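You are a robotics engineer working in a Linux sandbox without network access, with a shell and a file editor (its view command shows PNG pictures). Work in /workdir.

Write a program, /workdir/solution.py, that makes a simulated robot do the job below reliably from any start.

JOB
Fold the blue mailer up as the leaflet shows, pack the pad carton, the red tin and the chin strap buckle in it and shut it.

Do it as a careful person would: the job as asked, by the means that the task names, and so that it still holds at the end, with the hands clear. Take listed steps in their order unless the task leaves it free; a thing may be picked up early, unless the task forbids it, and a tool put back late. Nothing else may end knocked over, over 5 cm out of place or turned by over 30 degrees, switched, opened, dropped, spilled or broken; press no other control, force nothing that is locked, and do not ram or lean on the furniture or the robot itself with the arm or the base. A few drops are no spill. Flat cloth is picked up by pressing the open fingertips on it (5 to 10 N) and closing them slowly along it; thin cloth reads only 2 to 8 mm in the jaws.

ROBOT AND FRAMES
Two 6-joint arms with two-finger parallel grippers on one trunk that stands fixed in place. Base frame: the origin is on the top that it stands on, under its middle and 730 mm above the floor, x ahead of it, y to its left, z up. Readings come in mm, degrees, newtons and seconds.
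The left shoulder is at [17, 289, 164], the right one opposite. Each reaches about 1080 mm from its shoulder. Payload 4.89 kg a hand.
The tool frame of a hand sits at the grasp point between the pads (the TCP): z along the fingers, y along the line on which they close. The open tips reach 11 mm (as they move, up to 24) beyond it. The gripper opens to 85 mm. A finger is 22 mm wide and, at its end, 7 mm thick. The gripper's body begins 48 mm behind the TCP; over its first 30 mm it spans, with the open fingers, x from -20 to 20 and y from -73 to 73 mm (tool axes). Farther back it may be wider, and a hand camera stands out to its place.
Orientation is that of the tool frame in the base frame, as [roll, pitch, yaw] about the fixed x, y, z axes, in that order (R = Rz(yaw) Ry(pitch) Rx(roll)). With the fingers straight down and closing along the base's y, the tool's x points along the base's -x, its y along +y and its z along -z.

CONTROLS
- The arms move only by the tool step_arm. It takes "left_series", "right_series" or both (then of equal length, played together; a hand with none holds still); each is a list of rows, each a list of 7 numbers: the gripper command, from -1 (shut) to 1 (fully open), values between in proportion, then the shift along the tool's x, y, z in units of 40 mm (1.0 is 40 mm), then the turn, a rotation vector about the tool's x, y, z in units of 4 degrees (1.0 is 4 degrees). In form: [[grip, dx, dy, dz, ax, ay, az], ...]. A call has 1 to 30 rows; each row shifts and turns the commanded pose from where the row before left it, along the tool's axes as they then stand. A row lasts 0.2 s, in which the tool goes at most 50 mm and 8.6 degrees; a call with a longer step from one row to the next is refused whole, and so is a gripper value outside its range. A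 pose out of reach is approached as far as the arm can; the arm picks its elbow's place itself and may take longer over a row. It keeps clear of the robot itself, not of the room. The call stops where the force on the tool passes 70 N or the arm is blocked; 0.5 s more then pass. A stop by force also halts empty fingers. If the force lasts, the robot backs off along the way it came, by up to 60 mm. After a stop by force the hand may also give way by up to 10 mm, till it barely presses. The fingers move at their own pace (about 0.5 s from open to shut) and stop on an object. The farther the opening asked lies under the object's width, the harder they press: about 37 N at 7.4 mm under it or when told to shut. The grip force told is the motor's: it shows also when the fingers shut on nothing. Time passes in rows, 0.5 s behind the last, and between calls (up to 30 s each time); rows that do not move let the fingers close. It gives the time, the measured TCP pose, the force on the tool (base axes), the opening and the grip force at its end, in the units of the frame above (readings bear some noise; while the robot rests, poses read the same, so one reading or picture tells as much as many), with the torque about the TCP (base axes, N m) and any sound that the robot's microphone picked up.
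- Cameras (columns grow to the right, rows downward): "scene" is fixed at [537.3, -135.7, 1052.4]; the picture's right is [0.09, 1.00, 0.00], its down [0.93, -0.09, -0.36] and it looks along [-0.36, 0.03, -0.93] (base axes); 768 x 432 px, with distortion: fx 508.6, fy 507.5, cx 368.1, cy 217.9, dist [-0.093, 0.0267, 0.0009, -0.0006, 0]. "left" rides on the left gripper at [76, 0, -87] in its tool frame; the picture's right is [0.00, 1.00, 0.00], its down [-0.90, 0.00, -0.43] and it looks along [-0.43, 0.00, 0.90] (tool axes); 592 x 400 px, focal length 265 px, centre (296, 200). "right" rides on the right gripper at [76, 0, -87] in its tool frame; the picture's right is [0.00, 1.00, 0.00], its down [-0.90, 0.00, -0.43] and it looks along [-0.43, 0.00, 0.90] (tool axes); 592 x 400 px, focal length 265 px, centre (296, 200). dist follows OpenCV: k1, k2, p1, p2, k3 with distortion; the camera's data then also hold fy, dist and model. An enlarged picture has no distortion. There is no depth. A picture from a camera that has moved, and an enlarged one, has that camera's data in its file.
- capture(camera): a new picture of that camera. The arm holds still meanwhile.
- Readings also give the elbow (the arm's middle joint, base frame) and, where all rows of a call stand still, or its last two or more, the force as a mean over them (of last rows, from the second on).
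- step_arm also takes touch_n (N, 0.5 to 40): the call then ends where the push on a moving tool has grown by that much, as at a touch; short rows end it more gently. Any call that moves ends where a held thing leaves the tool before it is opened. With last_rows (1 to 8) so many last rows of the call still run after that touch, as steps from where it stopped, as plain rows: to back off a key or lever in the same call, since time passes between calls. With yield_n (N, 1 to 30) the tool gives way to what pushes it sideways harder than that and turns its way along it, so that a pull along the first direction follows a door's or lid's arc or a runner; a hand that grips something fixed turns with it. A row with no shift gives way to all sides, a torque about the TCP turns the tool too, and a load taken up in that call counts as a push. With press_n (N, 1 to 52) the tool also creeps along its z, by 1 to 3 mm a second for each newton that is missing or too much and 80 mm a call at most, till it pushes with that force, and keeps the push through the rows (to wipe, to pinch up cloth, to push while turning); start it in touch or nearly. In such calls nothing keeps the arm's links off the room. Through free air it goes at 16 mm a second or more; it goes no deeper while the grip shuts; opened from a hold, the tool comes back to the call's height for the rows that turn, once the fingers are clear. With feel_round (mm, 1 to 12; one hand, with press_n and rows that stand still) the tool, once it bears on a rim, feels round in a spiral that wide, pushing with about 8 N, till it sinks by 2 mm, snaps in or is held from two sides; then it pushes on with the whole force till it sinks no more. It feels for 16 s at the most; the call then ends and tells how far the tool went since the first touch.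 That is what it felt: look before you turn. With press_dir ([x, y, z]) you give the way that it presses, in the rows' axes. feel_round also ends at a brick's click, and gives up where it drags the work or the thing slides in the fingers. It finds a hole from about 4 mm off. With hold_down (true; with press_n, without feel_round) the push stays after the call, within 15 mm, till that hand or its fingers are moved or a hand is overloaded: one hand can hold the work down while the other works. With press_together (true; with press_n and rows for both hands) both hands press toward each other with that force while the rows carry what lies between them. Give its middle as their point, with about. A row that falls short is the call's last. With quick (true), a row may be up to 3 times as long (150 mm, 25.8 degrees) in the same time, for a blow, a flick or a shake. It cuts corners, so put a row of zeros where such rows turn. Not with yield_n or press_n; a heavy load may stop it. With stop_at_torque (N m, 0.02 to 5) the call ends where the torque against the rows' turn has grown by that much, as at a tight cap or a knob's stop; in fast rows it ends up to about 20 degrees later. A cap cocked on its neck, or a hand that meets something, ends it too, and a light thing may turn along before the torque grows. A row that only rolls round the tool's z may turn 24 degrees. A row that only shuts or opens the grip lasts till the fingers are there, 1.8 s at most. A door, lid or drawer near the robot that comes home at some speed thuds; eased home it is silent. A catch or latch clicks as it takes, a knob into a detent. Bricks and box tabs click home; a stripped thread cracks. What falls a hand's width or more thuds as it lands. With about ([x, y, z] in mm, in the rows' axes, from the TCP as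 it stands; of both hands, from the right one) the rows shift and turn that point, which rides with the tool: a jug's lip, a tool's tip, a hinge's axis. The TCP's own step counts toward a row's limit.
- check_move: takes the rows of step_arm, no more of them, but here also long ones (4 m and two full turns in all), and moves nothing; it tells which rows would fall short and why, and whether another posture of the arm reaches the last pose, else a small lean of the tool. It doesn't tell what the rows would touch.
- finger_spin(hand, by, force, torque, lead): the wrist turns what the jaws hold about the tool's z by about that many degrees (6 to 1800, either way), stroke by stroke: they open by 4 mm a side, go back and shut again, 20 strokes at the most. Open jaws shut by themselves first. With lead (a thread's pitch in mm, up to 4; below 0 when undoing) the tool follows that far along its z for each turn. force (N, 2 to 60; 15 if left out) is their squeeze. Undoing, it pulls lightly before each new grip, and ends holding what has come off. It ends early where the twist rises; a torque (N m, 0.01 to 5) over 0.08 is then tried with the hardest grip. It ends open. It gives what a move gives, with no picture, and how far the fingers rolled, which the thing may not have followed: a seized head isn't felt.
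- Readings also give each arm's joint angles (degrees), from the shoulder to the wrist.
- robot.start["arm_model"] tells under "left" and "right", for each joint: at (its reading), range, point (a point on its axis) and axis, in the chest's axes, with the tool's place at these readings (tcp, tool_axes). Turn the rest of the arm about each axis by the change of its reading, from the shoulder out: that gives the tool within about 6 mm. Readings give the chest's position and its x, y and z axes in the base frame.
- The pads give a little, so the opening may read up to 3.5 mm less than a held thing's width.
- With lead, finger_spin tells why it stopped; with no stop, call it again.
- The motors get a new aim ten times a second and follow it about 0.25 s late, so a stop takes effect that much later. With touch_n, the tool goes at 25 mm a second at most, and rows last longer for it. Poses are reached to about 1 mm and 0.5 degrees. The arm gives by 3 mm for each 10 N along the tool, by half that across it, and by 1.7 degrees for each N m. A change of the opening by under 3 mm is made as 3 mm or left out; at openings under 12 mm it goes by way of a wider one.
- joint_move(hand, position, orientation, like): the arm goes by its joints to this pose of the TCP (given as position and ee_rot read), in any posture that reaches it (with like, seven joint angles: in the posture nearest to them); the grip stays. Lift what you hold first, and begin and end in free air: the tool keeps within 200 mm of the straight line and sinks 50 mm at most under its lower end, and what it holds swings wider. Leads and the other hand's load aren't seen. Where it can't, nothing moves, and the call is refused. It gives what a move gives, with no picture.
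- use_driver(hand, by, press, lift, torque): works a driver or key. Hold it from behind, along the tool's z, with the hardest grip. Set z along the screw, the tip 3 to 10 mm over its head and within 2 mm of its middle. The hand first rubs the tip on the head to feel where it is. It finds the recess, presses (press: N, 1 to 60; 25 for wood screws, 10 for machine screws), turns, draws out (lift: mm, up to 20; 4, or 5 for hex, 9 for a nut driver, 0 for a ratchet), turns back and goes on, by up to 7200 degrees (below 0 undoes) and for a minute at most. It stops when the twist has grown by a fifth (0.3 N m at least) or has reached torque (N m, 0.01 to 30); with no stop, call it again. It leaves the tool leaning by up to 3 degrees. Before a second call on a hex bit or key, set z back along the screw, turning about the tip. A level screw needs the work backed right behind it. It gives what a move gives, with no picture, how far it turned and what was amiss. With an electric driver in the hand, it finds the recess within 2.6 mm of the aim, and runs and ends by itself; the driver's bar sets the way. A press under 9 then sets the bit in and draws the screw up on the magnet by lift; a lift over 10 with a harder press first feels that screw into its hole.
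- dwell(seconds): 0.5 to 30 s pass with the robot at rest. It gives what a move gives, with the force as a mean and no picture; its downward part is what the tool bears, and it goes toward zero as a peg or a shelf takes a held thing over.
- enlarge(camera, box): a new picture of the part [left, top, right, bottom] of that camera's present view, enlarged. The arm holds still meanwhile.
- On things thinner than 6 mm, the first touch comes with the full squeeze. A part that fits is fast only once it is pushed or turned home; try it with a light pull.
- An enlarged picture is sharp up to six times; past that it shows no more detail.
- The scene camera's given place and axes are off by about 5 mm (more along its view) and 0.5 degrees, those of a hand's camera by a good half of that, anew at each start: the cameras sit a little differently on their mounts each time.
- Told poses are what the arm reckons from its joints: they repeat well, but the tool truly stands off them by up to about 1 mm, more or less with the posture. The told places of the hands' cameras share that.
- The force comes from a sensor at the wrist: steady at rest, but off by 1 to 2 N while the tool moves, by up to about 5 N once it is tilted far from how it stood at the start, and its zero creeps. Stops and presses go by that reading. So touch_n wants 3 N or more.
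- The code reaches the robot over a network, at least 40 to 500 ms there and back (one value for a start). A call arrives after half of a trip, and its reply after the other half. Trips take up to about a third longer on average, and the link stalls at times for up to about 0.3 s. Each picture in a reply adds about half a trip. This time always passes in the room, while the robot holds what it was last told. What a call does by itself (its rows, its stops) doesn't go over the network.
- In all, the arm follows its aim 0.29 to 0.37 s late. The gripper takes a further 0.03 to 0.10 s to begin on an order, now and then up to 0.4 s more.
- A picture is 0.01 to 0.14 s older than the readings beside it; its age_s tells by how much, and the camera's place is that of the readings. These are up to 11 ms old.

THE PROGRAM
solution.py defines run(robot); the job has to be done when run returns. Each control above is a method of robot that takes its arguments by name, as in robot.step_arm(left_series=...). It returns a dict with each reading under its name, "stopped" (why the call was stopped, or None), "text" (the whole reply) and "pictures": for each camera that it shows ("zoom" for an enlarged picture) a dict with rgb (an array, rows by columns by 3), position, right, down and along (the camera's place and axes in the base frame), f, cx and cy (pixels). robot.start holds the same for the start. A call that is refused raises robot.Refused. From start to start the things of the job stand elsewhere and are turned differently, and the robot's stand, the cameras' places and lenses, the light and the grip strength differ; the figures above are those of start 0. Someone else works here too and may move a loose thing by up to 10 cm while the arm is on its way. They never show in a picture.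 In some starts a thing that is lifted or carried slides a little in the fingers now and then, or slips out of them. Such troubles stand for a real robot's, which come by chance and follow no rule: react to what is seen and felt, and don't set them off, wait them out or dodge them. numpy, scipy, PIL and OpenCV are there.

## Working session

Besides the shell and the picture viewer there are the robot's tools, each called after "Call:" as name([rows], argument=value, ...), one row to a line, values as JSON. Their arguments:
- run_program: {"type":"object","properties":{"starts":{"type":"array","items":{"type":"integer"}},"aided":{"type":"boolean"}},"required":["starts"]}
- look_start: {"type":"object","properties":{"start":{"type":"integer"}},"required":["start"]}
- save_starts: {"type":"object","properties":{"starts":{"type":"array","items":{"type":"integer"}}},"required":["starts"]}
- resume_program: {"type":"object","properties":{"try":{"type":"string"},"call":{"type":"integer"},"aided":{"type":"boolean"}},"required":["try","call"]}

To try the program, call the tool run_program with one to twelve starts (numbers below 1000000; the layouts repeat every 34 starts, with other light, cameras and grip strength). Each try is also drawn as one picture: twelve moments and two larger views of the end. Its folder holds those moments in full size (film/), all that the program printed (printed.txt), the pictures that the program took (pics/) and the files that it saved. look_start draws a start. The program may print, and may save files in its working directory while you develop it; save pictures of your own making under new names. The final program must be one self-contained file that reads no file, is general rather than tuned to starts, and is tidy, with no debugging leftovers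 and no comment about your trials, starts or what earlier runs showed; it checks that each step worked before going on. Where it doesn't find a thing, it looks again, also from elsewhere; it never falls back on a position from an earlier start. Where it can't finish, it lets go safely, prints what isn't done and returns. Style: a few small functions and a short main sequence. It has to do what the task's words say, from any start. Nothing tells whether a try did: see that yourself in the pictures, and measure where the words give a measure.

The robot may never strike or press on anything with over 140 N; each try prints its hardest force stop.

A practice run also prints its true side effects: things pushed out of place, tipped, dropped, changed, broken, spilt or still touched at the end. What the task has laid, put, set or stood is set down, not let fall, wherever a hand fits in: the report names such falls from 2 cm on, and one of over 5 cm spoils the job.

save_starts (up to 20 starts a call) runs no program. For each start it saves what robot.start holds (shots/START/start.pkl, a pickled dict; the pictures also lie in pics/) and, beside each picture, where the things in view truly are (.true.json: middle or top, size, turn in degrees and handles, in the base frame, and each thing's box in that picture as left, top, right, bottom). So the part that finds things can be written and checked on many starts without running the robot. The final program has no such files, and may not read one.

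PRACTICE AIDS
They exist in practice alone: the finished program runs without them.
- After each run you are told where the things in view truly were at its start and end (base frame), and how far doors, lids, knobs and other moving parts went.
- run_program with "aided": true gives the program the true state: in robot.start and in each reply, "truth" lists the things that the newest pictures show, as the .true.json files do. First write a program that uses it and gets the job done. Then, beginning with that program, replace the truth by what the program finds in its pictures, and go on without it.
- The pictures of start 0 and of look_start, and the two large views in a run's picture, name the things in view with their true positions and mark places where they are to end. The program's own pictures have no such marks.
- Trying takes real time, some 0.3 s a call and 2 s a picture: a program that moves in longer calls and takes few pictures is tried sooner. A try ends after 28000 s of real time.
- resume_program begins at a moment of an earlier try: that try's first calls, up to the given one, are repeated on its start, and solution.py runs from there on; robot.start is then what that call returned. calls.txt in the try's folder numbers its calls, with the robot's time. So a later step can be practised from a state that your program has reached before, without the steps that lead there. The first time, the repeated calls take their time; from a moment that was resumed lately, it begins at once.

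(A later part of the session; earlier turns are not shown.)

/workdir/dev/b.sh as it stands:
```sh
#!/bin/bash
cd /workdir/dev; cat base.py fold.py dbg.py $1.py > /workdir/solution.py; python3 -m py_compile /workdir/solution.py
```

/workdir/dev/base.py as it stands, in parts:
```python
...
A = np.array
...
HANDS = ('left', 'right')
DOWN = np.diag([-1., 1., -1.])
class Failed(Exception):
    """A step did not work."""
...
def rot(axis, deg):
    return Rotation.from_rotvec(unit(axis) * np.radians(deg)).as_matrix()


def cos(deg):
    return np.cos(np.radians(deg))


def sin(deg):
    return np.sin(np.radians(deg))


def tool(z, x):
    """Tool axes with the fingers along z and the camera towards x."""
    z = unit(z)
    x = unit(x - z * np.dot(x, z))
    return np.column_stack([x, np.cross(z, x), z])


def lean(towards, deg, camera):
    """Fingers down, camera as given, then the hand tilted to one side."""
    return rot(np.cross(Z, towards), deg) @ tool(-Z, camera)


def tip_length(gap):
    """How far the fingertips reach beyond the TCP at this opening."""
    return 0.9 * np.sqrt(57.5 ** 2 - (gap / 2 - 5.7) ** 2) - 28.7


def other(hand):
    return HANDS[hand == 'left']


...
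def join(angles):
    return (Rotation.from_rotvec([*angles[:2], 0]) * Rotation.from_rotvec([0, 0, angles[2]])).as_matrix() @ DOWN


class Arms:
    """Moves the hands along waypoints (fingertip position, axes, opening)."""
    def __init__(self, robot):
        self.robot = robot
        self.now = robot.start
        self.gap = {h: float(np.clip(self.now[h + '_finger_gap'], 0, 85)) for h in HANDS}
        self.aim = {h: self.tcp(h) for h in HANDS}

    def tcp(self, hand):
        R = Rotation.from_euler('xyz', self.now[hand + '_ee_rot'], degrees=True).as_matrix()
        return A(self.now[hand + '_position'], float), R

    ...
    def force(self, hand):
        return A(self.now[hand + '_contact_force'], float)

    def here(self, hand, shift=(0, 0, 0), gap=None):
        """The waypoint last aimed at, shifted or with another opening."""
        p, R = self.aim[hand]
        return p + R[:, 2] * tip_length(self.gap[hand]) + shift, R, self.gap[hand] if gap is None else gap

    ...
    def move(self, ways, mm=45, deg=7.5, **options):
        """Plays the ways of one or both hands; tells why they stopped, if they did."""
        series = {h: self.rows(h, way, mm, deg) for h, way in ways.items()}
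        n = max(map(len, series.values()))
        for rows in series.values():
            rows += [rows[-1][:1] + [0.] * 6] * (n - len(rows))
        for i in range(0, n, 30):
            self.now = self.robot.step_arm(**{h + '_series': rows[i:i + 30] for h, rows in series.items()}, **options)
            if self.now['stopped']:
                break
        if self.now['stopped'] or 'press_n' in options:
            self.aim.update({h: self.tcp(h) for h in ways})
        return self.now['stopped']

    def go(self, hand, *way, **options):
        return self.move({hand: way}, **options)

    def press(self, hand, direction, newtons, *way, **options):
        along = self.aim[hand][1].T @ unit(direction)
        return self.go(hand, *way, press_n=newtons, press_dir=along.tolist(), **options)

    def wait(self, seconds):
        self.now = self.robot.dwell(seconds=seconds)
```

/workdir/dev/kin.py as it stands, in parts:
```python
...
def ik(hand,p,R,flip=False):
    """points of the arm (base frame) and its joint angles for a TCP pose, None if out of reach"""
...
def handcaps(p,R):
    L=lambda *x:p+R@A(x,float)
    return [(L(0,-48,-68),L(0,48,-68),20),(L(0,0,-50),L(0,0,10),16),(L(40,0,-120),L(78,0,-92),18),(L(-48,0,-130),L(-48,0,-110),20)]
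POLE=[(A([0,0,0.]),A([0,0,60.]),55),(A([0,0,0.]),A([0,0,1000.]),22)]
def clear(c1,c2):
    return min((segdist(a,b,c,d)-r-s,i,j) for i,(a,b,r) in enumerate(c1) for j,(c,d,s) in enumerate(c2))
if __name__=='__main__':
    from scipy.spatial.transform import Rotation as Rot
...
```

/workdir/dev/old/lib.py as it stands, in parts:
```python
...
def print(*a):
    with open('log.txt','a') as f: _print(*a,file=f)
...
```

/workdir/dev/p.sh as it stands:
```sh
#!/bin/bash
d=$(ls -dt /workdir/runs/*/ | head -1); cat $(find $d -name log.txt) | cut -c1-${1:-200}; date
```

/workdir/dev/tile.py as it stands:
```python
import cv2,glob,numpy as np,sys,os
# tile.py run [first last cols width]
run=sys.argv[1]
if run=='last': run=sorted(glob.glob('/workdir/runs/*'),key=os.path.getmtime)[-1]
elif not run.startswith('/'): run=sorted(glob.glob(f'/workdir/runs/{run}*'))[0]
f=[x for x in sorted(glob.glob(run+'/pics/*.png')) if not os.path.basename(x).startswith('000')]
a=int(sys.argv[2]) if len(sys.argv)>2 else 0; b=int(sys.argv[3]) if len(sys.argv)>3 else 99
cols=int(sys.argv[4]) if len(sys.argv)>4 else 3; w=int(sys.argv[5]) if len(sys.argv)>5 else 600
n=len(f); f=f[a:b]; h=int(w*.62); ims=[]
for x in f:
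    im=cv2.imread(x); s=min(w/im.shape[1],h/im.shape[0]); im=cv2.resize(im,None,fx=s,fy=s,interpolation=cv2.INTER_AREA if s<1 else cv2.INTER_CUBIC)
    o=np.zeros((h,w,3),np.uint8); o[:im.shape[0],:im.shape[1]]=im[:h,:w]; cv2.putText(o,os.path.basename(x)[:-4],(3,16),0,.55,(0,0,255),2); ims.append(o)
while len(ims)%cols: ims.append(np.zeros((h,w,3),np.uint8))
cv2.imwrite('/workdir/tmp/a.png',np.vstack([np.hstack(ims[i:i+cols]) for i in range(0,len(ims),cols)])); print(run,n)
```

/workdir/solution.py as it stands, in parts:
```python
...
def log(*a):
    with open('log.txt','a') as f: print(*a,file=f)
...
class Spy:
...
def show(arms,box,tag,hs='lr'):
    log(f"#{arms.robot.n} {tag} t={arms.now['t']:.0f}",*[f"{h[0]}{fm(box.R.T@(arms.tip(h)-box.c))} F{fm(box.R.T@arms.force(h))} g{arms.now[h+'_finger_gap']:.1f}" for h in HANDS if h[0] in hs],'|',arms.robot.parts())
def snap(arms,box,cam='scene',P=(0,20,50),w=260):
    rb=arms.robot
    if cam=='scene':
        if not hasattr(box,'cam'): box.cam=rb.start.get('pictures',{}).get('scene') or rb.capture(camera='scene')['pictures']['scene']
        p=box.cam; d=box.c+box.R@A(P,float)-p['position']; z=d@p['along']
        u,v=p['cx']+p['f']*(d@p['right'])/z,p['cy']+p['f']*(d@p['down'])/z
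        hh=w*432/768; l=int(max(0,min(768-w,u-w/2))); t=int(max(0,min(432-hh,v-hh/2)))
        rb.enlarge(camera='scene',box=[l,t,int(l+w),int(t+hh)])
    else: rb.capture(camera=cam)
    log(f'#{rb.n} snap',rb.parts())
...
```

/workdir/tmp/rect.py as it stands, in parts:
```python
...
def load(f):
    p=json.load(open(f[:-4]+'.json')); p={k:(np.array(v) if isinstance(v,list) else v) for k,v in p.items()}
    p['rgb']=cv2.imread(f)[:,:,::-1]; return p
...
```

Call:
run_program(starts=[0], aided=true)

```text
start 0: the program ran to its end; ended at 47 s after 27 calls; force stops 1, the hardest at 70 N; side effects: spares box is still touched; picture: runs/013_start0/film.png
truly, at the start (base frame, mm): blue mailer middle [175.0, -87.0, 2.0], turned 60.0 degrees; pad carton middle [214.0, -429.0, 9.0], turned 128.0 degrees; blue mailer inside top [171.0, -85.0, 3.0], turned 60.0 degrees; red tin middle [255.0, 253.0, 9.0], turned 139.0 degrees; chin strap buckle middle [161.0, 295.0, 8.0], turned -29.0 degrees; vice screw bar middle [380.0, 428.0, 216.0], turned to -0.0 degrees (shut 0.0, open 200.0); blue mailer right inner wall middle [272.0, 81.0, 2.0], turned to 0.0 degrees (shut 90.0, open 0.0); blue mailer right front ear middle [307.0, -31.0, 2.0], turned to -0.0 degrees (shut 90.0, open 0.0); blue mailer right wall top middle [255.0, 51.0, 2.0], turned to 0.0 degrees (shut 90.0, open 0.0); vice jaw middle [380.0, 502.0, 240.0], slid to -0.0 (shut 0.0, open 80.0); blue mailer right outer wall middle [237.0, 21.0, 2.0], turned to -0.0 degrees (shut 90.0, open 0.0)
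truly, at the end (base frame, mm): blue mailer middle [174.0, -87.0, 2.0], turned 59.0 degrees; pad carton middle [214.0, -429.0, 9.0], turned 128.0 degrees; blue mailer inside top [170.0, -85.0, 3.0], turned 59.0 degrees; red tin middle [255.0, 253.0, 9.0], turned 139.0 degrees; chin strap buckle middle [161.0, 295.0, 8.0], turned -29.0 degrees; blue mailer front wall middle [244.0, -129.0, 20.0], turned to 35.9 degrees (shut 90.0, open 0.0); blue mailer left outer wall middle [110.0, -194.0, 2.0], turned to 0.0 degrees (shut 90.0, open 0.0); blue mailer back wall middle [98.0, -42.0, 2.0], turned to 0.0 degrees (shut 90.0, open 0.0); blue mailer left front ear middle [184.0, -227.0, 19.0], turned to -0.0 degrees (shut 90.0, open 0.0); blue mailer left back ear middle [40.0, -141.0, 2.0], turned to 0.0 degrees (shut 90.0, open 0.0); blue mailer left wall top middle [92.0, -224.0, 2.0], turned to -0.0 degrees (shut 90.0, open 0.0); blue mailer right inner wall middle [273.0, 80.0, 2.0], turned to -0.0 degrees (shut 90.0, open 0.0); blue mailer right outer wall middle [238.0, 21.0, 2.0], turned to 0.0 degrees (shut 90.0, open 0.0); blue mailer right wall top middle [256.0, 50.0, 2.0], turned to -0.0 degrees (shut 90.0, open 0.0); blue mailer left inner wall middle [74.0, -254.0, 2.0], turned to -0.0 degrees (shut 90.0, open 0.0); blue mailer right front ear middle [302.0, -30.0, 19.0], turned to 0.0 degrees (shut 90.0, open 0.0)
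truly, parts that move: vice screw bar turns from 0 (shut) to 200 (open) degrees: -0 at the start, -0 to -0 on the way, -0 at the end; blue mailer right inner wall turns from 90 (shut) to 0 (open) degrees: 0 at the start, 0 to 0 on the way, -0 at the end; blue mailer right front ear turns from 90 (shut) to 0 (open) degrees: -0 at the start, -0 to -0 on the way, 0 at the end; blue mailer right wall top turns from 90 (shut) to 0 (open) degrees: 0 at the start, 0 to 0 on the way, -0 at the end; vice jaw slides from 0 (shut) to 80 (open) mm: -0 at the start, -0 to -0 on the way, -0 at the end; blue mailer right outer wall turns from 90 (shut) to 0 (open) degrees: -0 at the start, -0 to 0.1 on the way, 0 at the end; blue mailer front wall turns from 90 (shut) to 0 (open) degrees: 0 at the start, 0 to 76 on the way, 35.9 at the end; blue mailer back wall turns from 90 (shut) to 0 (open) degrees: -0 at the start, -0 to -0 on the way, 0 at the end
```

```bash
cd /workdir; dev/p.sh
```

```text
#3 hold t=7 l[50.1 15.9 4.4] F[3.5 8.9 40.6] g0.0 r[-39.9 -139.5 120.2] F[0.3 -1.0 -0.6] g0.0 | M[175.0 -87.0 2.0] 60.0 tilt 0 
#5 down t=10 l[50.1 15.8 4.4] F[3.4 9.0 39.9] g0.0 r[-38.8 -133.6 1.3] F[-0.5 -3.7 5.7] g0.0 | M[175.0 -87.0 2.0] 60.0 tilt 0 
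#6 edge t=12 l[50.1 15.8 4.4] F[3.5 8.9 40.3] g0.0 r[-38.9 -130.5 1.4] F[-0.1 -11.3 2.3] g0.0 | M[175.0 -87.0 2.0] 60.0 tilt 0 
#7 pry 15 t=14 l[50.0 16.0 4.4] F[2.9 9.5 40.4] g0.0 r[-39.8 -127.7 16.0] F[-4.0 -12.1 -1.5] g0.0 | M[174.0 -87.0 2.0] 60.0 tilt 0 F=13
#8 pry 30 t=16 l[49.8 16.2 4.4] F[2.1 12.0 41.0] g0.0 r[-39.8 -121.2 31.9] F[-2.6 -12.5 0.2] g0.0 | M[174.0 -87.0 2.0] 59.0 tilt 0 F=28
#9 pry 45 t=17 l[49.9 16.1 4.4] F[2.2 11.9 41.4] g0.0 r[-39.7 -110.8 46.1] F[-4.0 -12.9 6.1] g0.0 | M[173.0 -87.0 2.0] 59.0 tilt 0 F=44
#10 pry 60 t=19 l[49.9 16.1 4.4] F[2.3 11.8 41.1] g0.0 r[-39.4 -96.9 57.1] F[-2.8 -9.2 9.1] g0.0 | M[173.0 -87.0 2.0] 59.0 tilt 0 F=60
#11 pry 75 t=21 l[49.8 16.1 4.4] F[2.3 12.0 41.3] g0.0 r[-39.0 -81.0 63.4] F[-4.9 -5.9 11.4] g0.0 | M[174.0 -87.0 2.0] 59.0 tilt 0 F=76
#12 snap M[174.0 -87.0 2.0] 59.0 tilt 0 F=76
#13 off t=23 l[49.9 16.0 4.4] F[1.9 11.6 41.3] g0.0 r[-39.6 -178.5 88.6] F[-0.3 0.3 -0.8] g0.0 | M[174.0 -87.0 2.0] 59.0 tilt 0 F=36
  STOP 19 stopped in row 3 (left hand): the force on the tool passed its limit at 70 N (the readings are from after the stop); the commanded pose is n
#20 down t=37 l[239.3 -1.0 1.0] F[3.7 1.0 5.1] g0.0 r[-29.2 2.5 4.8] F[0.3 0.2 3.2] g0.0 | M[174.0 -87.0 2.0] 59.0 tilt 0 F=36
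#21 edge t=38 l[236.9 -1.2 0.9] F[3.9 1.7 6.4] g0.0 r[-29.2 2.5 4.8] F[0.3 -0.4 3.5] g0.0 | M[174.0 -87.0 2.0] 59.0 tilt 0 F=36
#22 pry 15 t=40 l[226.4 -0.4 33.0] F[0.4 0.6 -0.2] g0.0 r[-29.2 2.5 4.8] F[0.2 -0.2 3.0] g0.0 | M[174.0 -87.0 2.0] 59.0 tilt 0 F=36
#23 pry 30 t=42 l[204.8 -0.6 62.0] F[0.0 0.6 -0.3] g0.0 r[-29.2 2.5 4.8] F[0.4 -0.6 3.2] g0.0 | M[174.0 -87.0 2.0] 59.0 tilt 0 F=36
#24 pry 45 t=44 l[176.2 -0.4 83.1] F[0.4 0.7 -0.8] g0.0 r[-29.2 2.5 4.8] F[0.4 -0.2 3.1] g0.0 | M[174.0 -87.0 2.0] 59.0 tilt 0 F=36
#25 pry 60 t=46 l[142.1 -0.3 96.2] F[0.7 1.2 -0.9] g0.0 r[-29.3 2.6 4.8] F[0.2 -0.2 3.0] g0.0 | M[174.0 -87.0 2.0] 59.0 tilt 0 F=36
#26 snap M[174.0 -87.0 2.0] 59.0 tilt 0 F=36
#27 off t=47 l[221.8 0.0 126.2] F[0.0 0.7 0.0] g0.0 r[-29.3 2.6 4.8] F[0.1 -0.2 3.5] g0.0 | M[174.0 -87.0 2.0] 59.0 tilt 0 F=36
real 54.10914063453674
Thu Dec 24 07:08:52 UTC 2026
```

```bash
cd /workdir; sed -n 15,24p runs/013_start0/calls.txt | cut -c1-700; ls runs/013_start0/film
```

```text
15 25.1 s step_arm
16 30.9 s step_arm
17 32.1 s step_arm
18 34.0 s step_arm
19 35.5 s step_arm
20 36.9 s step_arm
21 38.5 s step_arm
22 40.2 s step_arm
23 42.0 s step_arm
24 43.8 s step_arm
00_0s.png
01_5s.png
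02_11s.png
03_11s.png
04_16s.png
05_21s.png
06_31s.png
07_37s.png
08_42s.png
09_42s.png
10_47s.png
11_47s.png
```

View /workdir/runs/013_start0/film.png

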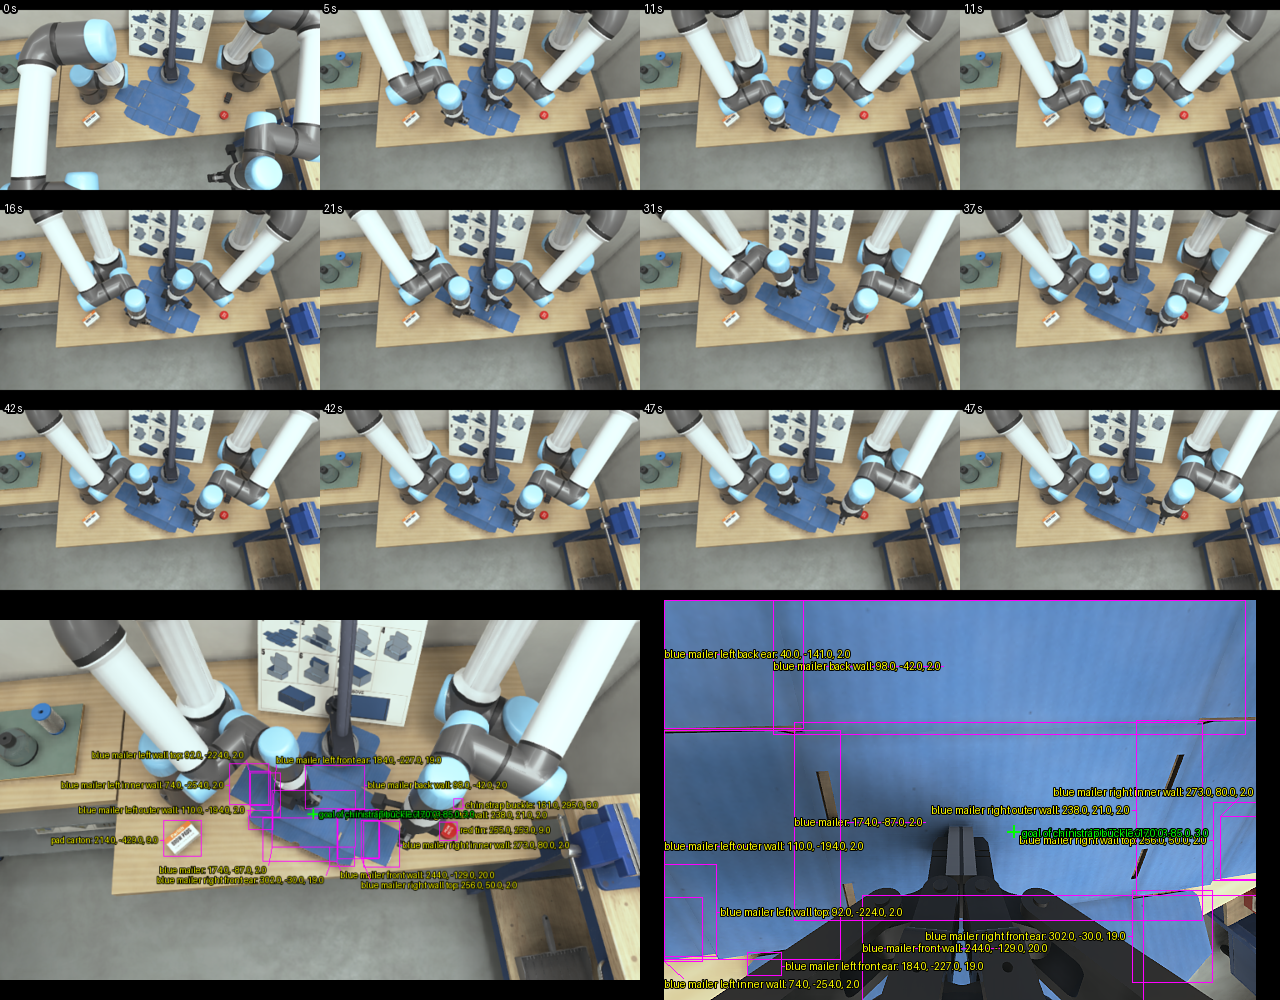

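```bash
cd /workdir; sed -i 's|return 0.9 \* np.sqrt(57.5 \*\* 2 - (gap / 2 - 5.7) \*\* 2) - 28.7|return np.sqrt(57.5 ** 2 - (gap / 2 - 5.7) ** 2) - 33|' dev/base.py
cat > dev/fold.py <<'EOF'


class Box:
    """The mailer's frame: x along the front wall, y towards the lid."""

    def __init__(self, centre, yaw):
        self.place(centre, yaw)

    def place(self, centre, yaw):
        self.c, self.yaw, self.R = A([centre[0], centre[1], 0.]), yaw, rot(Z, yaw)

    def at(self, tip, R, gap=0):
        return self.c + self.R @ A(tip, float), self.R @ R, gap

    def hand(self, side):
        return HANDS[int(side * self.R[1, 0] < 0)]


def wall(end, angle):
    """Foot, direction upwards and inner normal of the front (-1) or back (1) wall."""
    return A([0, end * 56.5, 1.5]), end * Y * cos(angle) + Z * sin(angle), Z * cos(angle) - end * Y * sin(angle)


def above(point, height):
    return A([point[0][0], point[0][1], height]), *point[1:]


def travel(arms, height, **goals):
    """Up, across and down to 15 mm short of each goal, the rest slowly."""
    ways = {h: [above(arms.here(h), max(height, arms.here(h)[0][2])), above(goal, max(height, goal[0][2])), above(goal, goal[0][2] + 15)]
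            for h, goal in goals.items()}
    arms.move(ways)
    arms.move({h: [goal] for h, goal in goals.items()}, mm=6)


def hold(arms, box, hand, x, y, R, height=100, newtons=35):
    travel(arms, height, **{hand: box.at([x, y, 8], R)})
    arms.press(hand, -Z, newtons, *[arms.here(hand)] * 5, hold_down=True)


def pry(arms, box, hand, edge, out, length, top, newtons, height=100):
    """Lifts a flat panel by pushing a fingertip against its cut edge."""
    R = tool(-Z, -out)
    start = A(edge) + out * 11
    travel(arms, height, **{hand: box.at(start + out * 7 + 3 * Z, R)})
    arms.go(hand, box.at(start + out * 6 - .7 * Z, R), box.at(start + out * 2 - .7 * Z, R), mm=2)
    arms.press(hand, box.R @ -out, newtons, *[arms.here(hand)] * 4)
    show(arms,box,'edge')
    arc = lambda a: box.R @ (out * cos(a) + Z * sin(a)) * length
    for a in range(0, top, 15):
        way = [arms.here(hand, arc(b) - arc(a)) for b in range(a + 5, a + 16, 5)]
        arms.press(hand, -arc(a + 5), newtons, *way)
    show(arms,box,f'pry {a+15}')


def pushing(box, end, x, angle, slope):
    """A fingertip against the outside of a wall, the hand rising by slope."""
    foot, up, inward = wall(end, angle)
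    R = tool(-wall(end, slope)[1], -X * np.sign(x) * (1 if end > 0 else -1))
    return box.at(foot + x * X + 45 * up - 1.5 * inward - 7.5 * wall(end, slope)[2], R)


def raise_front(arms, box, side):
    hand = box.hand(side)
    hold(arms, box, other(hand), -side * 50, 18, lean(Y - side * X, 10, -side * X), newtons=40)
    pry(arms, box, hand, [side * 40, -119, 0], -Y, 62.5, 75, 14)
    arms.go(hand, arms.here(hand, box.R @ [0, -20, 5]), arms.here(hand, box.R @ [0, -55, -10]), mm=15)
    R = tool(-wall(-1, 50)[1], Y)
    def at(a):
        foot, up, inward = wall(-1, a)
        return box.at(foot + side * 40 * X + 45 * up - 1.5 * inward - 11 * R[:, 0], R)
    arms.go(hand, box.at([side * 40, -135, 20], R))
    arms.go(hand, *[at(a) for a in (40, 60, 80, 100, 115, 125, 133)], mm=15)
    arms.wait(6)
    show(arms,box,'front')
    arms.go(hand, *[at(a) for a in (110, 90, 65)], box.at([side * 40, -115, 60], R), mm=15)
    show(arms,box,'front off')


def turn_round(arms, box, side, centre):
    hand = box.hand(side)
    foot, up, inward = wall(-1, 78)
    grasp = lambda r, gap: box.at(foot + side * 30 * X + r * up, tool(-up, side * X), gap)
    travel(arms, 110, **{hand: grasp(85, 40)})
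    arms.go(hand, grasp(30, 40), mm=20)
    arms.go(hand, grasp(30, 0), grasp(30, 0), grasp(30, 0))
    show(arms,box,'gripped')
    way = [grasp(30, 0)]
    yaws = np.linspace(box.yaw, 90 + side * 180, 10)
    for yaw in yaws:
        box.place(centre, yaw)
        way.append(grasp(30, 0))
    arms.go(hand, *way, mm=25, deg=6)
    show(arms,box,'turned')
    arms.go(hand, grasp(30, 30), grasp(30, 30), grasp(30, 30), grasp(110, 30))


def raise_back(arms, box, side):
    hand = box.hand(side)
    hold(arms, box, other(hand), -side * 50, -22, lean(-side * X, 15, -side * X))
    at = lambda a: pushing(box, 1, side * 20, a, min(a - 40, 50))
    start = at(0)
    arms.go(hand, above(arms.here(hand), 120), box.at([side * 260, 150, 120], at(90)[1] @ np.eye(3) if 0 else box.R.T @ at(90)[1]),
            box.at([side * 260, 150, -40], box.R.T @ start[1]), box.at([side * 20, 150, -50], box.R.T @ start[1]), (start[0] - 12 * Z, *start[1:]))
    show(arms,box,'under')
    arms.go(hand, *[at(a) for a in range(0, 91, 15)], mm=10)
    arms.wait(2)
    show(arms,box,'back 90')
    arms.go(hand, *[at(a) for a in (70, 50, 30)], mm=12)
    show(arms,box,'back off')
    hold(arms, box, other(hand), -side * 195, 0, tool(-Z, -side * X))
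    arms.go(hand, *[at(a) for a in (45, 60, 75, 90, 105, 115, 125, 133)], mm=10)
    arms.wait(6)
    show(arms,box,'back')
    arms.go(hand, *[at(a) for a in (110, 90, 65)], mm=15)
    arms.go(hand, arms.here(hand, box.R @ [0, 40, 0]), arms.here(hand, box.R @ [side * 220, 40, 0]))
    show(arms,box,'back off')


def fork(arms, box, hand, hinge, along, flat, point, slant, top, camera, height):
    """Takes a flap loosely between the fingers and turns it about its crease."""
    def at(angle, gap, back=0):
        out = flat[0] * cos(angle) + flat[1] * sin(angle)
        axis = along * cos(slant) + out * sin(slant)
        return box.at(hinge + point[0] * out + point[1] * along + back * axis, tool(-axis, camera * out), gap)
    travel(arms, height, **{hand: at(0, 30, 45)})
    arms.go(hand, at(0, 30), mm=15)
    arms.go(hand, *[at(0, 5)] * 3)
    show(arms,box,'forked')
    arms.go(hand, *[at(a, 5) for a in np.linspace(0, top, 22)[1:]])
    arms.wait(5)
    show(arms,box,'fork top')
    rest = .66 * (top - 25)
    arms.go(hand, *[at(a, 5) for a in np.linspace(top, rest, 10)[1:]])
    arms.go(hand, *[at(rest, 20)] * 3, at(rest, 20, 50), mm=25)
    show(arms,box,'fork off')


def fold_ears(arms, box, side):
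    hand = box.hand(side)
    for end in (-1, 1):
        foot, up, inward = wall(end, 78)
        args = ((38, 32), 0, 155, -1) if end < 0 else ((38, 33), 40, 148, 1)
        fork(arms, box, hand, foot + side * 90 * X, up, (side * X, inward), *args, 100)


def roll_side(arms, box, side):
    hand = box.hand(side)
    hold(arms, box, other(hand), -side * 48, -8, lean(-side * X, 10, -side * X))
    pry(arms, box, hand, [side * 225, 0, 0], side * X, 132, 90, 8)
    arms.wait(2)
    show(arms,box,'side up')
    snap(arms,box)
    arms.go(hand, arms.here(hand, box.R @ [side * 25, 0, 8]), arms.here(hand, box.R @ [side * 90, 0, 0]), mm=25)
    R = tool(-Z, -Y)
    at = lambda x, z, gap: box.at([side * x, 0, z], R, gap)
    arms.go(hand, at(245, 135, 45), at(245, 85, 45))
    show(arms,box,'side off')
    arms.go(hand, at(120, 85, 45), mm=15); show(arms,box,'push')
    arms.go(hand, at(76, 80, 45), mm=8); show(arms,box,'push'); snap(arms,box)
    arms.go(hand, at(76, 50, 45), mm=5); show(arms,box,'down')
    arms.go(hand, at(76, 25, 45), mm=5); show(arms,box,'down')
    for gap in (35, 25, 15, 8, 0):
        arms.go(hand, *[at(min(90, 97 - gap / 2), 25, gap)] * 3); show(arms,box,'pinch')
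    snap(arms,box)
    arms.go(hand, *[at(90, 25, 30)] * 3); show(arms,box,'open')
    arms.go(hand, at(90, 100, 30), mm=20); show(arms,box,'off')
EOF
cat > dev/e6.py <<'EOF'
def run(robot):
    robot=Spy(robot); arms=Arms(robot); box=Box((0,0),90); true_frame(arms,box)
    raise_front(arms,box,-1)
    arms.go('right',arms.here('right',[0,0,80]),(A([380,-300,200.]),DOWN,0))
    true_frame(arms,box)
    turn_round(arms,box,1,(270,0))
    true_frame(arms,box)
    raise_back(arms,box,1); snap(arms,box)
    true_frame(arms,box)
    fold_ears(arms,box,1); snap(arms,box)
    log('real',time.time()-robot.t0)
EOF
cat > dev/dry.py <<'EOF'
"""kinematic dry run: python3 dev/dry.py start [start...]"""
import sys,pickle,json,os,importlib,traceback,numpy as np
sys.path[:0]=['/workdir','/workdir/dev']; os.chdir('/workdir/tmp')
from kin import *
from scipy.spatial.transform import Rotation as Rot
LIM=A([[-170,170],[-95,112],[2,164],[-66,273],[-170,170],[-175,175]])
class Fake:
    class Refused(Exception): pass
    def __init__(s,n):
        s.start=pickle.load(open(f'/workdir/shots/{n}/start.pkl','rb')); s.start['truth']=json.load(open(f'/workdir/shots/{n}/pics/000_scene.true.json'))['things']
        s.P={h:(A(s.start[h+'_position'],float),Rot.from_euler('xyz',s.start[h+'_ee_rot'],degrees=True).as_matrix()) for h in('left','right')}
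        s.g={h:85 for h in s.P}; s.t=0; s.n=0; s.bad={}; s.q={}
    def reply(s):
        r={'t':s.t,'stopped':None,'text':'','pictures':s.start['pictures']}; s.n+=1
        for h,(p,R) in s.P.items(): r.update({h+'_position':p,h+'_ee_rot':Rot.from_matrix(R).as_euler('xyz',degrees=True),h+'_finger_gap':s.g[h],h+'_contact_force':[0,0,0],h+'_finger_force':0})
        return r
    def warn(s,k,v):
        st=[f for f in traceback.extract_stack() if f.filename.endswith('solution.py') and f.name not in('f','move','go','press')]
        key=('>'.join(f'{f.name}:{f.lineno}' for f in st[-3:]),k)
        s.bad[key]=min(v,s.bad.get(key,1e9))
    def check(s):
        C={}
        for h,(p,R) in s.P.items():
            o=ik(h,p,R)
            if o is None: s.warn(h+' unreachable',-1); continue
            q,c=o; m=np.minimum(q-LIM[:,0],LIM[:,1]-q); m[4]=min(m[4],q[4]-12,168-q[4])
            if h in s.q and abs(q-s.q[h]).max()>40: s.warn(h+' jump',-abs(q-s.q[h]).max())
            s.q[h]=q
            if m.min()<5: s.warn(f'{h} q{m.argmin()+1}',m.min())
            hc=handcaps(p,R); C[h]=c+hc
            d=clear(c[:3],c[5:]+hc)
            if d[0]<10: s.warn(f'{h} self {d[1:]}',d[0])
            d=clear(C[h][2:],POLE)
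            if d[0]<10: s.warn(f'{h} pole {d[1:]}',d[0])
        if len(C)==2:
            d=clear(C['left'][2:],C['right'][2:])
            if d[0]<12: s.warn(f'arms {d[1:]}',d[0])
    def step_arm(s,left_series=None,right_series=None,**kw):
        S={h:v for h,v in(('left',left_series),('right',right_series)) if v}; n=max(map(len,S.values())); assert n<=30
        for i in range(n):
            for h,rows in S.items():
                r=A(rows[i]); p,R=s.P[h]
                if np.linalg.norm(r[1:4])*40>50 or np.linalg.norm(r[4:])*4>8.6: s.warn('row too long',-1)
                s.P[h]=p+R@r[1:4]*40,R@Rot.from_rotvec(r[4:]*4,degrees=True).as_matrix(); s.g[h]=(r[0]+1)*42.5
            if i%2==0 or i==n-1: s.check()
        s.t+=n*.2+.8; return s.reply()
    def dwell(s,seconds): s.t+=seconds+.3; return s.reply()
    def capture(s,**k): return s.reply()
    enlarge=capture
if __name__=='__main__':
    import solution as S
    tf=S.true_frame
    def true_frame(arms,box):
        if not hasattr(box,'seen'): tf(arms,box)
        box.seen=1
    S.true_frame=true_frame
    for n in map(int,sys.argv[1:]):
        f=Fake(n); S.run(f); print('start',n,'t',round(f.t),'calls',f.n)
        for k,v in f.bad.items(): print('  ',*k,round(v))
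EOF
dev/b.sh e6; time python3 dev/dry.py 0 28
```

```text
start 0 t 161 calls 59
   run:356>fold_ears:274>fork:260 right q3 2
start 28 t 159 calls 59
   run:356>fold_ears:274>fork:260 right q3 2
real	0m2.445s
user	0m2.458s
sys	0m0.076s
```

Call:
run_program(starts=[0], aided=true)

```text
start 0: the program ran to its end; ended at 156 s after 59 calls; force stops 0; side effects: spares box left inner is still touched; picture: runs/014_start0/film.png
truly, at the start (base frame, mm): blue mailer middle [175.0, -87.0, 2.0], turned 60.0 degrees; pad carton middle [214.0, -429.0, 9.0], turned 128.0 degrees; blue mailer inside top [171.0, -85.0, 3.0], turned 60.0 degrees; red tin middle [255.0, 253.0, 9.0], turned 139.0 degrees; chin strap buckle middle [161.0, 295.0, 8.0], turned -29.0 degrees; vice screw bar middle [380.0, 428.0, 216.0], turned to -0.0 degrees (shut 0.0, open 200.0); blue mailer right inner wall middle [272.0, 81.0, 2.0], turned to 0.0 degrees (shut 90.0, open 0.0); blue mailer right front ear middle [307.0, -31.0, 2.0], turned to -0.0 degrees (shut 90.0, open 0.0); blue mailer right wall top middle [255.0, 51.0, 2.0], turned to 0.0 degrees (shut 90.0, open 0.0); vice jaw middle [380.0, 502.0, 240.0], slid to -0.0 (shut 0.0, open 80.0); blue mailer right outer wall middle [237.0, 21.0, 2.0], turned to -0.0 degrees (shut 90.0, open 0.0)
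truly, at the end (base frame, mm): blue mailer middle [264.0, -2.0, 2.0], turned -92.0 degrees; pad carton middle [214.0, -429.0, 9.0], turned 128.0 degrees; blue mailer inside top [268.0, -2.0, 3.0], turned -92.0 degrees; red tin middle [255.0, 253.0, 9.0], turned 139.0 degrees; blue mailer left inner wall middle [271.0, 192.0, 1.0], turned to 0.8 degrees (shut 90.0, open 0.0); blue mailer left wall top middle [269.0, 158.0, 1.0], turned to -0.8 degrees (shut 90.0, open 0.0); blue mailer right lid wing middle [355.0, -110.0, 114.0], turned to 0.1 degrees (shut 90.0, open 0.0); blue mailer left outer wall middle [268.0, 123.0, 2.0], turned to 0.2 degrees (shut 90.0, open 0.0); blue mailer right back ear middle [334.0, -118.0, 28.0], turned to -19.7 degrees (shut 90.0, open 0.0); blue mailer left front ear middle [204.0, 115.0, 31.0], turned to -0.6 degrees (shut 90.0, open 0.0); blue mailer left back ear middle [334.0, 111.0, 30.0], turned to 0.2 degrees (shut 90.0, open 0.0); blue mailer right wall top middle [258.0, -162.0, 3.0], turned to 0.0 degrees (shut 90.0, open 0.0); blue mailer right outer wall middle [260.0, -127.0, 2.0], turned to -0.1 degrees (shut 90.0, open 0.0); blue mailer left lid wing middle [362.0, 101.0, 113.0], turned to 0.3 degrees (shut 90.0, open 0.0); blue mailer lid middle [358.0, -5.0, 114.0], turned to 0.8 degrees (shut 90.0, open 0.0); blue mailer right inner wall middle [257.0, -196.0, 3.0], turned to -0.0 degrees (shut 90.0, open 0.0)
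truly, parts that move: vice screw bar turns from 0 (shut) to 200 (open) degrees: -0 at the start, -0 to -0 on the way, -0 at the end; blue mailer right inner wall turns from 90 (shut) to 0 (open) degrees: 0 at the start, 0 to 0 on the way, -0 at the end; blue mailer right front ear turns from 90 (shut) to 0 (open) degrees: -0 at the start, -2.4 to 154.4 on the way, 86.6 at the end; blue mailer right wall top turns from 90 (shut) to 0 (open) degrees: 0 at the start, 0 to 0 on the way, 0 at the end; vice jaw slides from 0 (shut) to 80 (open) mm: -0 at the start, -0 to -0 on the way, -0 at the end; blue mailer right outer wall turns from 90 (shut) to 0 (open) degrees: -0 at the start, -0.1 to 1.3 on the way, -0.1 at the end; blue mailer back wall turns from 90 (shut) to 0 (open) degrees: -0 at the start, -0.3 to 132.4 on the way, 77.1 at the end; blue mailer right back ear turns from 90 (shut) to 0 (open) degrees: 0 at the start, -48 to 16.5 on the way, -19.7 at the end
```

```bash
cd /workdir; dev/p.sh 260; python3 dev/tile.py last 0 9 2 800
```

```text
#7 edge t=16 l[50.0 18.7 2.9] F[2.8 9.8 39.4] g0.0 r[-39.8 -130.1 0.1] F[-3.0 -14.6 0.0] g0.0 | M[175.0 -87.0 2.0] 60.0 tilt 0 
#12 pry 75 t=22 l[49.9 19.1 2.9] F[2.3 10.4 39.5] g0.0 r[-39.1 -79.6 62.4] F[-4.5 -5.7 9.8] g0.0 | M[174.0 -87.0 2.0] 59.0 tilt 0 F=77
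#16 front t=36 l[49.8 18.6 3.0] F[2.0 9.3 39.1] g0.0 r[-40.0 -34.5 25.5] F[1.7 -4.7 -0.4] g0.0 | M[174.0 -87.0 2.0] 59.0 tilt 0 F=135 lFE=-1 rFE=-1
#17 front off t=38 l[49.8 18.5 3.0] F[2.2 9.4 39.2] g0.0 r[-40.7 -112.9 55.8] F[1.2 0.2 -1.9] g0.0 | M[174.0 -87.0 2.0] 59.0 tilt 0 F=78 lFE=-1 rFE=-1
#22 gripped t=47 l[29.3 -62.8 16.0] F[0.2 0.3 -0.2] g2.7 r[-77.4 -284.8 195.1] F[0.3 0.4 -0.6] g0.0 | M[177.0 -89.0 2.0] 59.0 tilt 0 F=78 lFE=-1 rFE=-1
#24 turned t=57 l[30.7 -61.9 16.6] F[-0.8 -1.8 -0.6] g2.7 r[300.0 108.3 195.1] F[-0.3 -0.2 -0.4] g0.0 | M[268.0 -1.0 2.0] -90.0 tilt 0 F=78 lFE=-1 rFE=-1
#30 under t=77 l[-48.9 -20.8 4.7] F[-3.8 -6.5 35.5] g0.0 r[19.0 94.5 -21.9] F[-3.9 0.4 -6.0] g0.0 | M[268.0 -1.0 2.0] -90.0 tilt 0 F=78 lid=-1
#32 back 90 t=84 l[-48.7 -20.7 4.7] F[-4.0 -6.2 34.9] g0.0 r[19.6 62.6 38.0] F[-0.1 3.2 -4.1] g0.0 | M[268.0 -1.0 2.0] -90.0 tilt 0 B=90 F=78
#33 back off t=86 l[-48.6 -20.7 4.6] F[-3.5 -6.1 34.7] g0.0 r[20.0 92.7 11.2] F[-2.0 0.1 -4.2] g0.0 | M[268.0 -1.0 2.0] -90.0 tilt 0 B=42 F=78
#38 back t=102 l[-194.3 0.7 2.0] F[-2.5 -8.0 35.8] g0.0 r[19.5 31.6 27.4] F[0.9 3.7 -0.2] g0.0 | M[265.0 -2.0 2.0] -92.0 tilt 0 B=132 F=78 lI=1 lT=-1
#40 back off t=106 l[-194.3 0.6 1.8] F[-3.0 -8.1 35.6] g0.0 r[239.8 117.5 29.6] F[-0.7 0.6 -3.3] g0.0 | M[265.0 -2.0 2.0] -92.0 tilt 0 lI=1 lT=-1
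#41 snap M[265.0 -2.0 2.0] -92.0 tilt 0 lI=1 lT=-1
#45 forked t=114 l[-195.2 -3.0 1.8] F[-2.1 -7.6 35.5] g0.0 r[127.6 -65.5 28.2] F[-0.4 -0.4 0.3] g6.0 | M[265.0 -2.0 2.0] -92.0 tilt 0 F=75 lI=1 lT=-1 rFE=-2
#47 fork top t=125 l[-195.2 -3.0 1.8] F[-1.8 -7.4 35.5] g0.0 r[54.4 -47.6 33.0] F[0.5 5.1 1.6] g3.3 | M[264.0 -2.0 3.0] -92.0 tilt 1 B=74 F=75 lI=2 lO=-4 lT=1 rFE=154 rO=1
#49 fork off t=132 l[-195.1 -2.8 1.8] F[-2.3 -7.1 35.7] g0.0 r[91.7 -38.9 86.1] F[0.1 -0.4 -0.6] g20.1 | M[263.0 -2.0 2.0] -92.0 tilt 0 F=76 lI=1 lT=-1 rFE=87 rO=1
#53 forked t=140 l[-195.1 -2.7 1.8] F[-2.1 -6.9 35.1] g0.0 r[126.1 60.7 29.4] F[-2.9 1.6 -3.0] g6.0 | M[263.0 -2.0 2.0] -92.0 tilt 0 lI=1 lT=-1 rBE=2 rFE=87 rO=1
#56 fork top t=149 l[-195.1 -2.7 1.8] F[-1.8 -6.6 35.0] g0.0 r[124.6 49.5 32.1] F[-2.1 1.6 -2.5] g6.0 | M[263.0 -2.0 2.0] -92.0 tilt 0 lI=1 lT=-1 rBE=16 rFE=87 rO=1
#58 fork off t=156 l[-194.9 -2.2 2.0] F[-1.0 -5.9 34.5] g0.0 r[136.3 120.3 56.7] F[-1.3 0.6 -3.0] g20.1 | M[264.0 -2.0 2.0] -92.0 tilt 0 lI=1 lT=-1 lid=1 rBE=-20
#59 snap M[264.0 -2.0 2.0] -92.0 tilt 0 lI=1 lT=-1 lid=1 rBE=-20
real 178.41268491744995
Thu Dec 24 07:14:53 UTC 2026
/workdir/runs/014_start0 2
```

```bash
cd /workdir; cat > dev/e7.py <<'EOF'
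def run(robot):
    robot=Spy(robot); arms=Arms(robot); box=Box((263,-2),-92)
    log(arms.now['right_joint angles'])
    foot, up, inward = wall(1, 78)
    def at(angle, gap, slant=40, back=0):
        out = X * cos(angle) + inward * sin(angle)
        axis = up * cos(slant) + out * sin(slant)
        return box.at(foot+90*X + 38 * out + 33 * up + back * axis, tool(-axis, out), gap)
    rows=arms.rows('right',[at(a,5) for a in np.linspace(0,148,22)],45,7.5)
    log(robot.check_move(right_series=rows[:30])['text'])
    r=robot.step_arm(right_series=rows[:8]); log(r['text'])
EOF
dev/b.sh e7; cat > tmp/k.py <<'EOF'
import sys; sys.path[:0]=['/workdir','/workdir/dev']
from solution import *; from kin import *
foot, up, inward = wall(1, 78)
for c,yaw in(((263,-2),-92),((290,0),-90),((270,50),-90),((270,0),-70)):
  box=Box(c,yaw)
  for slant in (40,30):
    o=[]
    for angle in (0,10,20,30,45,60,90,120,150):
        out = X * cos(angle) + inward * sin(angle)
        axis = up * cos(slant) + out * sin(slant)
        t,R,g=box.at(foot+90*X + 38 * out + 33 * up, tool(-axis, out), 5)
        q,cp=ik('right',t-R[:,2]*24,R); o.append(f"{q[2]:.0f}/{clear(cp[:3],cp[5:]+handcaps(t-R[:,2]*24,R))[0]:.0f}")
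    print(c,yaw,slant,*o)
EOF
python3 tmp/k.py
```

```text
(263, -2) -92 40 150/83 155/50 160/24 163/4 163/-2 160/22 146/106 129/192 111/252
(263, -2) -92 30 146/107 150/84 153/65 155/53 156/49 153/62 143/122 129/191 115/242
(290, 0) -90 40 144/115 150/83 155/55 158/36 160/25 157/41 145/114 128/196 110/256
(290, 0) -90 30 141/135 145/113 148/94 150/79 152/71 150/80 141/132 127/198 113/248
(270, 50) -90 40 145/111 150/83 154/61 156/50 156/52 152/74 139/147 121/223 103/269
(270, 50) -90 30 140/137 144/117 147/102 148/93 149/92 146/107 136/162 121/222 106/262
(270, 0) -70 40 129/190 135/161 141/131 146/104 152/72 154/61 148/99 133/173 115/242
(270, 0) -70 30 127/197 132/176 137/155 141/135 145/114 146/105 142/128 131/184 116/240
```

Call:
resume_program(try="014_start0", call=53, aided=true)

```text
start 0: the program ran to its end; ended at 143 s after 2 calls; force stops 0; side effects: spares box right back ear is still touched; spares box left inner is still touched; picture: runs/015_start0/film.png
truly, at the start (base frame, mm): blue mailer middle [175.0, -87.0, 2.0], turned 60.0 degrees; pad carton middle [214.0, -429.0, 9.0], turned 128.0 degrees; blue mailer inside top [171.0, -85.0, 3.0], turned 60.0 degrees; red tin middle [255.0, 253.0, 9.0], turned 139.0 degrees; chin strap buckle middle [161.0, 295.0, 8.0], turned -29.0 degrees; vice screw bar middle [380.0, 428.0, 216.0], turned to -0.0 degrees (shut 0.0, open 200.0); blue mailer right inner wall middle [272.0, 81.0, 2.0], turned to 0.0 degrees (shut 90.0, open 0.0); blue mailer right front ear middle [307.0, -31.0, 2.0], turned to -0.0 degrees (shut 90.0, open 0.0); blue mailer right wall top middle [255.0, 51.0, 2.0], turned to 0.0 degrees (shut 90.0, open 0.0); vice jaw middle [380.0, 502.0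, 240.0], slid to -0.0 (shut 0.0, open 80.0); blue mailer right outer wall middle [237.0, 21.0, 2.0], turned to -0.0 degrees (shut 90.0, open 0.0)
truly, at the end (base frame, mm): blue mailer middle [263.0, -2.0, 2.0], turned -92.0 degrees; pad carton middle [214.0, -429.0, 9.0], turned 128.0 degrees; blue mailer inside top [267.0, -2.0, 3.0], turned -92.0 degrees; red tin middle [255.0, 253.0, 9.0], turned 139.0 degrees; chin strap buckle middle [161.0, 295.0, 8.0], turned -29.0 degrees; blue mailer left inner wall middle [270.0, 192.0, 1.0], turned to 0.8 degrees (shut 90.0, open 0.0); blue mailer right back ear middle [314.0, -118.0, 33.0], turned to 16.4 degrees (shut 90.0, open 0.0); blue mailer left wall top middle [269.0, 158.0, 1.0], turned to -0.8 degrees (shut 90.0, open 0.0); blue mailer left outer wall middle [268.0, 123.0, 2.0], turned to 0.0 degrees (shut 90.0, open 0.0); blue mailer right outer wall middle [258.0, -127.0, 2.0], turned to 0.6 degrees (shut 90.0, open 0.0); blue mailer right wall top middle [257.0, -161.0, 2.0], turned to 0.0 degrees (shut 90.0, open 0.0); blue mailer right lid wing middle [340.0, -110.0, 117.0], turned to 0.1 degrees (shut 90.0, open 0.0); blue mailer right inner wall middle [255.0, -196.0, 3.0], turned to -0.0 degrees (shut 90.0, open 0.0); blue mailer left front ear middle [203.0, 116.0, 31.0], turned to -0.6 degrees (shut 90.0, open 0.0); blue mailer left back ear middle [330.0, 111.0, 31.0], turned to 0.2 degrees (shut 90.0, open 0.0); blue mailer right front ear middle [220.0, -91.0, 37.0], turned to 86.6 degrees (shut 90.0, open 0.0)
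truly, parts that move: vice screw bar turns from 0 (shut) to 200 (open) degrees: -0 at the start, -0 to -0 on the way, -0 at the end; blue mailer right inner wall turns from 90 (shut) to 0 (open) degrees: 0 at the start, 0 to 0 on the way, -0 at the end; blue mailer right front ear turns from 90 (shut) to 0 (open) degrees: -0 at the start, -2.4 to 154.4 on the way, 86.6 at the end; blue mailer right wall top turns from 90 (shut) to 0 (open) degrees: 0 at the start, 0 to 0 on the way, 0 at the end; vice jaw slides from 0 (shut) to 80 (open) mm: -0 at the start, -0 to -0 on the way, -0 at the end; blue mailer right outer wall turns from 90 (shut) to 0 (open) degrees: -0 at the start, -0 to 1.3 on the way, 0.6 at the end; blue mailer back wall turns from 90 (shut) to 0 (open) degrees: -0 at the start, -0.3 to 132.4 on the way, 73.6 at the end; blue mailer right back ear turns from 90 (shut) to 0 (open) degrees: 0 at the start, 0 to 16.4 on the way, 16.4 at the end
```

```bash
cd /workdir; dev/p.sh 600
```

```text
[-3.4, -0.8, 0.0, 150.1, 135.9, 50.2, -91.6]
right hand would fall short: row 8, 9, 10, 11, 12, 13, 14, 15, 16, 17, 18, 19, 20, 21, 22, 23, 24, 25, 26, 27, 28, 29, 30 (row 8: the arm would meet the robot's body; short by 3.0 mm and 4.0 degrees; another posture of the arm reaches the last pose)
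t: 142.7
left_position: [269.1, 192.9, 26.3]
left_ee_rot: [179.8, 0.1, 89.7]
left_contact_force: [-6.7, 1.9, 35.3]
left_still pressing with: 35
left_wrist_torque: [0.04, 0.0, 0.0]
left_finger_gap: 0.0
left_finger_force: 27.1
left_joint angles: [21.6, -7.0, 0.0, 151.3, 144.5, 90.0, -68.7]
left_elbow: [8.8, 433.0, 586.0]
right_position: [308.2, -145.1, 55.7]
right_ee_rot: [166.4, 35.4, -119.4]
right_contact_force: [2.3, 1.8, -2.4]
right_wrist_torque: [0.01, 0.18, 0.14]
right_finger_gap: 6.0
right_finger_force: 0.3
right_joint angles: [-1.4, -8.0, 0.0, 159.4, 155.4, 52.6, -65.1]
right_elbow: [0.9, -412.0, 585.1]
right hand out of reach, approached as far as the arm can: row 8 (row 8: the arm would meet the robot's body; short by 3.0 mm and 4.0 degrees)
right joints allow a turn about the tool's z of: [240.0, -110.0]
chest position: [0.0, 0.1, 164.0]
chest axes: [[1.0, 0.0, 0.0003], [0.0, 1.0, 0.0002], [-0.0003, -0.0002, 1.0]]
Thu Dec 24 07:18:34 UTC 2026
```

```bash
cd /workdir; python3 - <<'EOF'
import re
s=open('dev/fold.py').read()
s=s.replace("""        axis = along * cos(slant) + out * sin(slant)
""","""        off = np.interp(angle, *slant)
        axis = along * cos(off) + out * sin(off)
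""")
s=s.replace("args = ((38, 32), 0, 155, -1) if end < 0 else ((38, 33), 40, 148, 1)","args = ((38, 32), ([0], [0]), 158, -1) if end < 0 else ((38, 33), ([0, 30, 85, 135], [36, 22, 22, 45]), 152, 1)")
s=s.replace("def fold_ears(arms, box, side):","def fold_ears(arms, box, side, ends=(-1, 1)):").replace("for end in (-1, 1):","for end in ends:")
s=s.replace("hold(arms, box, other(hand), -side * 195, 0, tool(-Z, -side * X))","hold(arms, box, other(hand), -side * 146, -15, lean(-side * X, 20, -side * X), newtons=42)")
s=s.replace("pushing(box, 1, side * 20, a,","pushing(box, 1, side * 1, a,")
open('dev/fold.py','w').write(s)
s=open('dev/base.py').read()
s=s.replace("""            if self.now['stopped']:
                break
""","""            if 'out of reach' in self.now['text']:
                self.aim = {h: self.tcp(h) for h in HANDS}
                raise Failed('a pose is out of reach')
            if self.now['stopped']:
                break
""")
open('dev/base.py','w').write(s)
s=open('dev/dry.py').read()
s=s.replace("if d[0]<10: s.warn(f'{h} self","if d[0]<35: s.warn(f'{h} self").replace("if d[0]<12: s.warn(f'arms","if d[0]<25: s.warn(f'arms").replace("if d[0]<10: s.warn(f'{h} pole","if d[0]<25: s.warn(f'{h} pole")
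open('dev/dry.py','w').write(s)
EOF
sed -i "s/    log('real'/    roll_side(arms,box,1)\n    log('real'/" dev/e6.py; dev/b.sh e6; python3 dev/dry.py 0
cat > dev/e7.py <<'EOF'
def run(robot):
    robot=Spy(robot); arms=Arms(robot); box=Box((263.5,-2),-92)
    fold_ears(arms,box,1,(1,)); snap(arms,box)
    arms.go('right',above(arms.here('right'),120),box.at([200,-30,120],tool(-Z,-X)))
    true_frame(arms,box)
    roll_side(arms,box,1)
    snap(arms,box,'left');snap(arms,box,'right')
EOF
dev/b.sh e7
```

```text
start 0 t 214 calls 90
   raise_back:244>hold:170>travel:166 left self (2, 1) 32
   run:358>raise_back:244>hold:171 left self (2, 1) 32
   run:358>raise_back:245 left self (2, 1) 32
   run:358>raise_back:248 left self (2, 1) 32
   run:358>raise_back:249 left self (2, 1) 32
   fold_ears:278>fork:260>travel:165 left self (2, 1) 32
   fold_ears:278>fork:260>travel:166 left self (2, 1) 32
   run:360>fold_ears:278>fork:261 left self (2, 1) 32
   run:360>fold_ears:278>fork:262 left self (2, 1) 32
   run:360>fold_ears:278>fork:264 left self (2, 1) 32
   run:360>fold_ears:278>fork:268 left self (2, 1) 32
   run:360>fold_ears:278>fork:269 left self (2, 1) 32
   run:360>fold_ears:278>fork:264 arms (9, 5) 19
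   run:360>fold_ears:278>fork:268 arms (9, 5) 24
   run:361>roll_side:294 arms (9, 6) 16
   run:361>roll_side:295 arms (9, 6) 13
   run:361>roll_side:296 arms (9, 6) 14
   run:361>roll_side:298 arms (9, 6) 25
```

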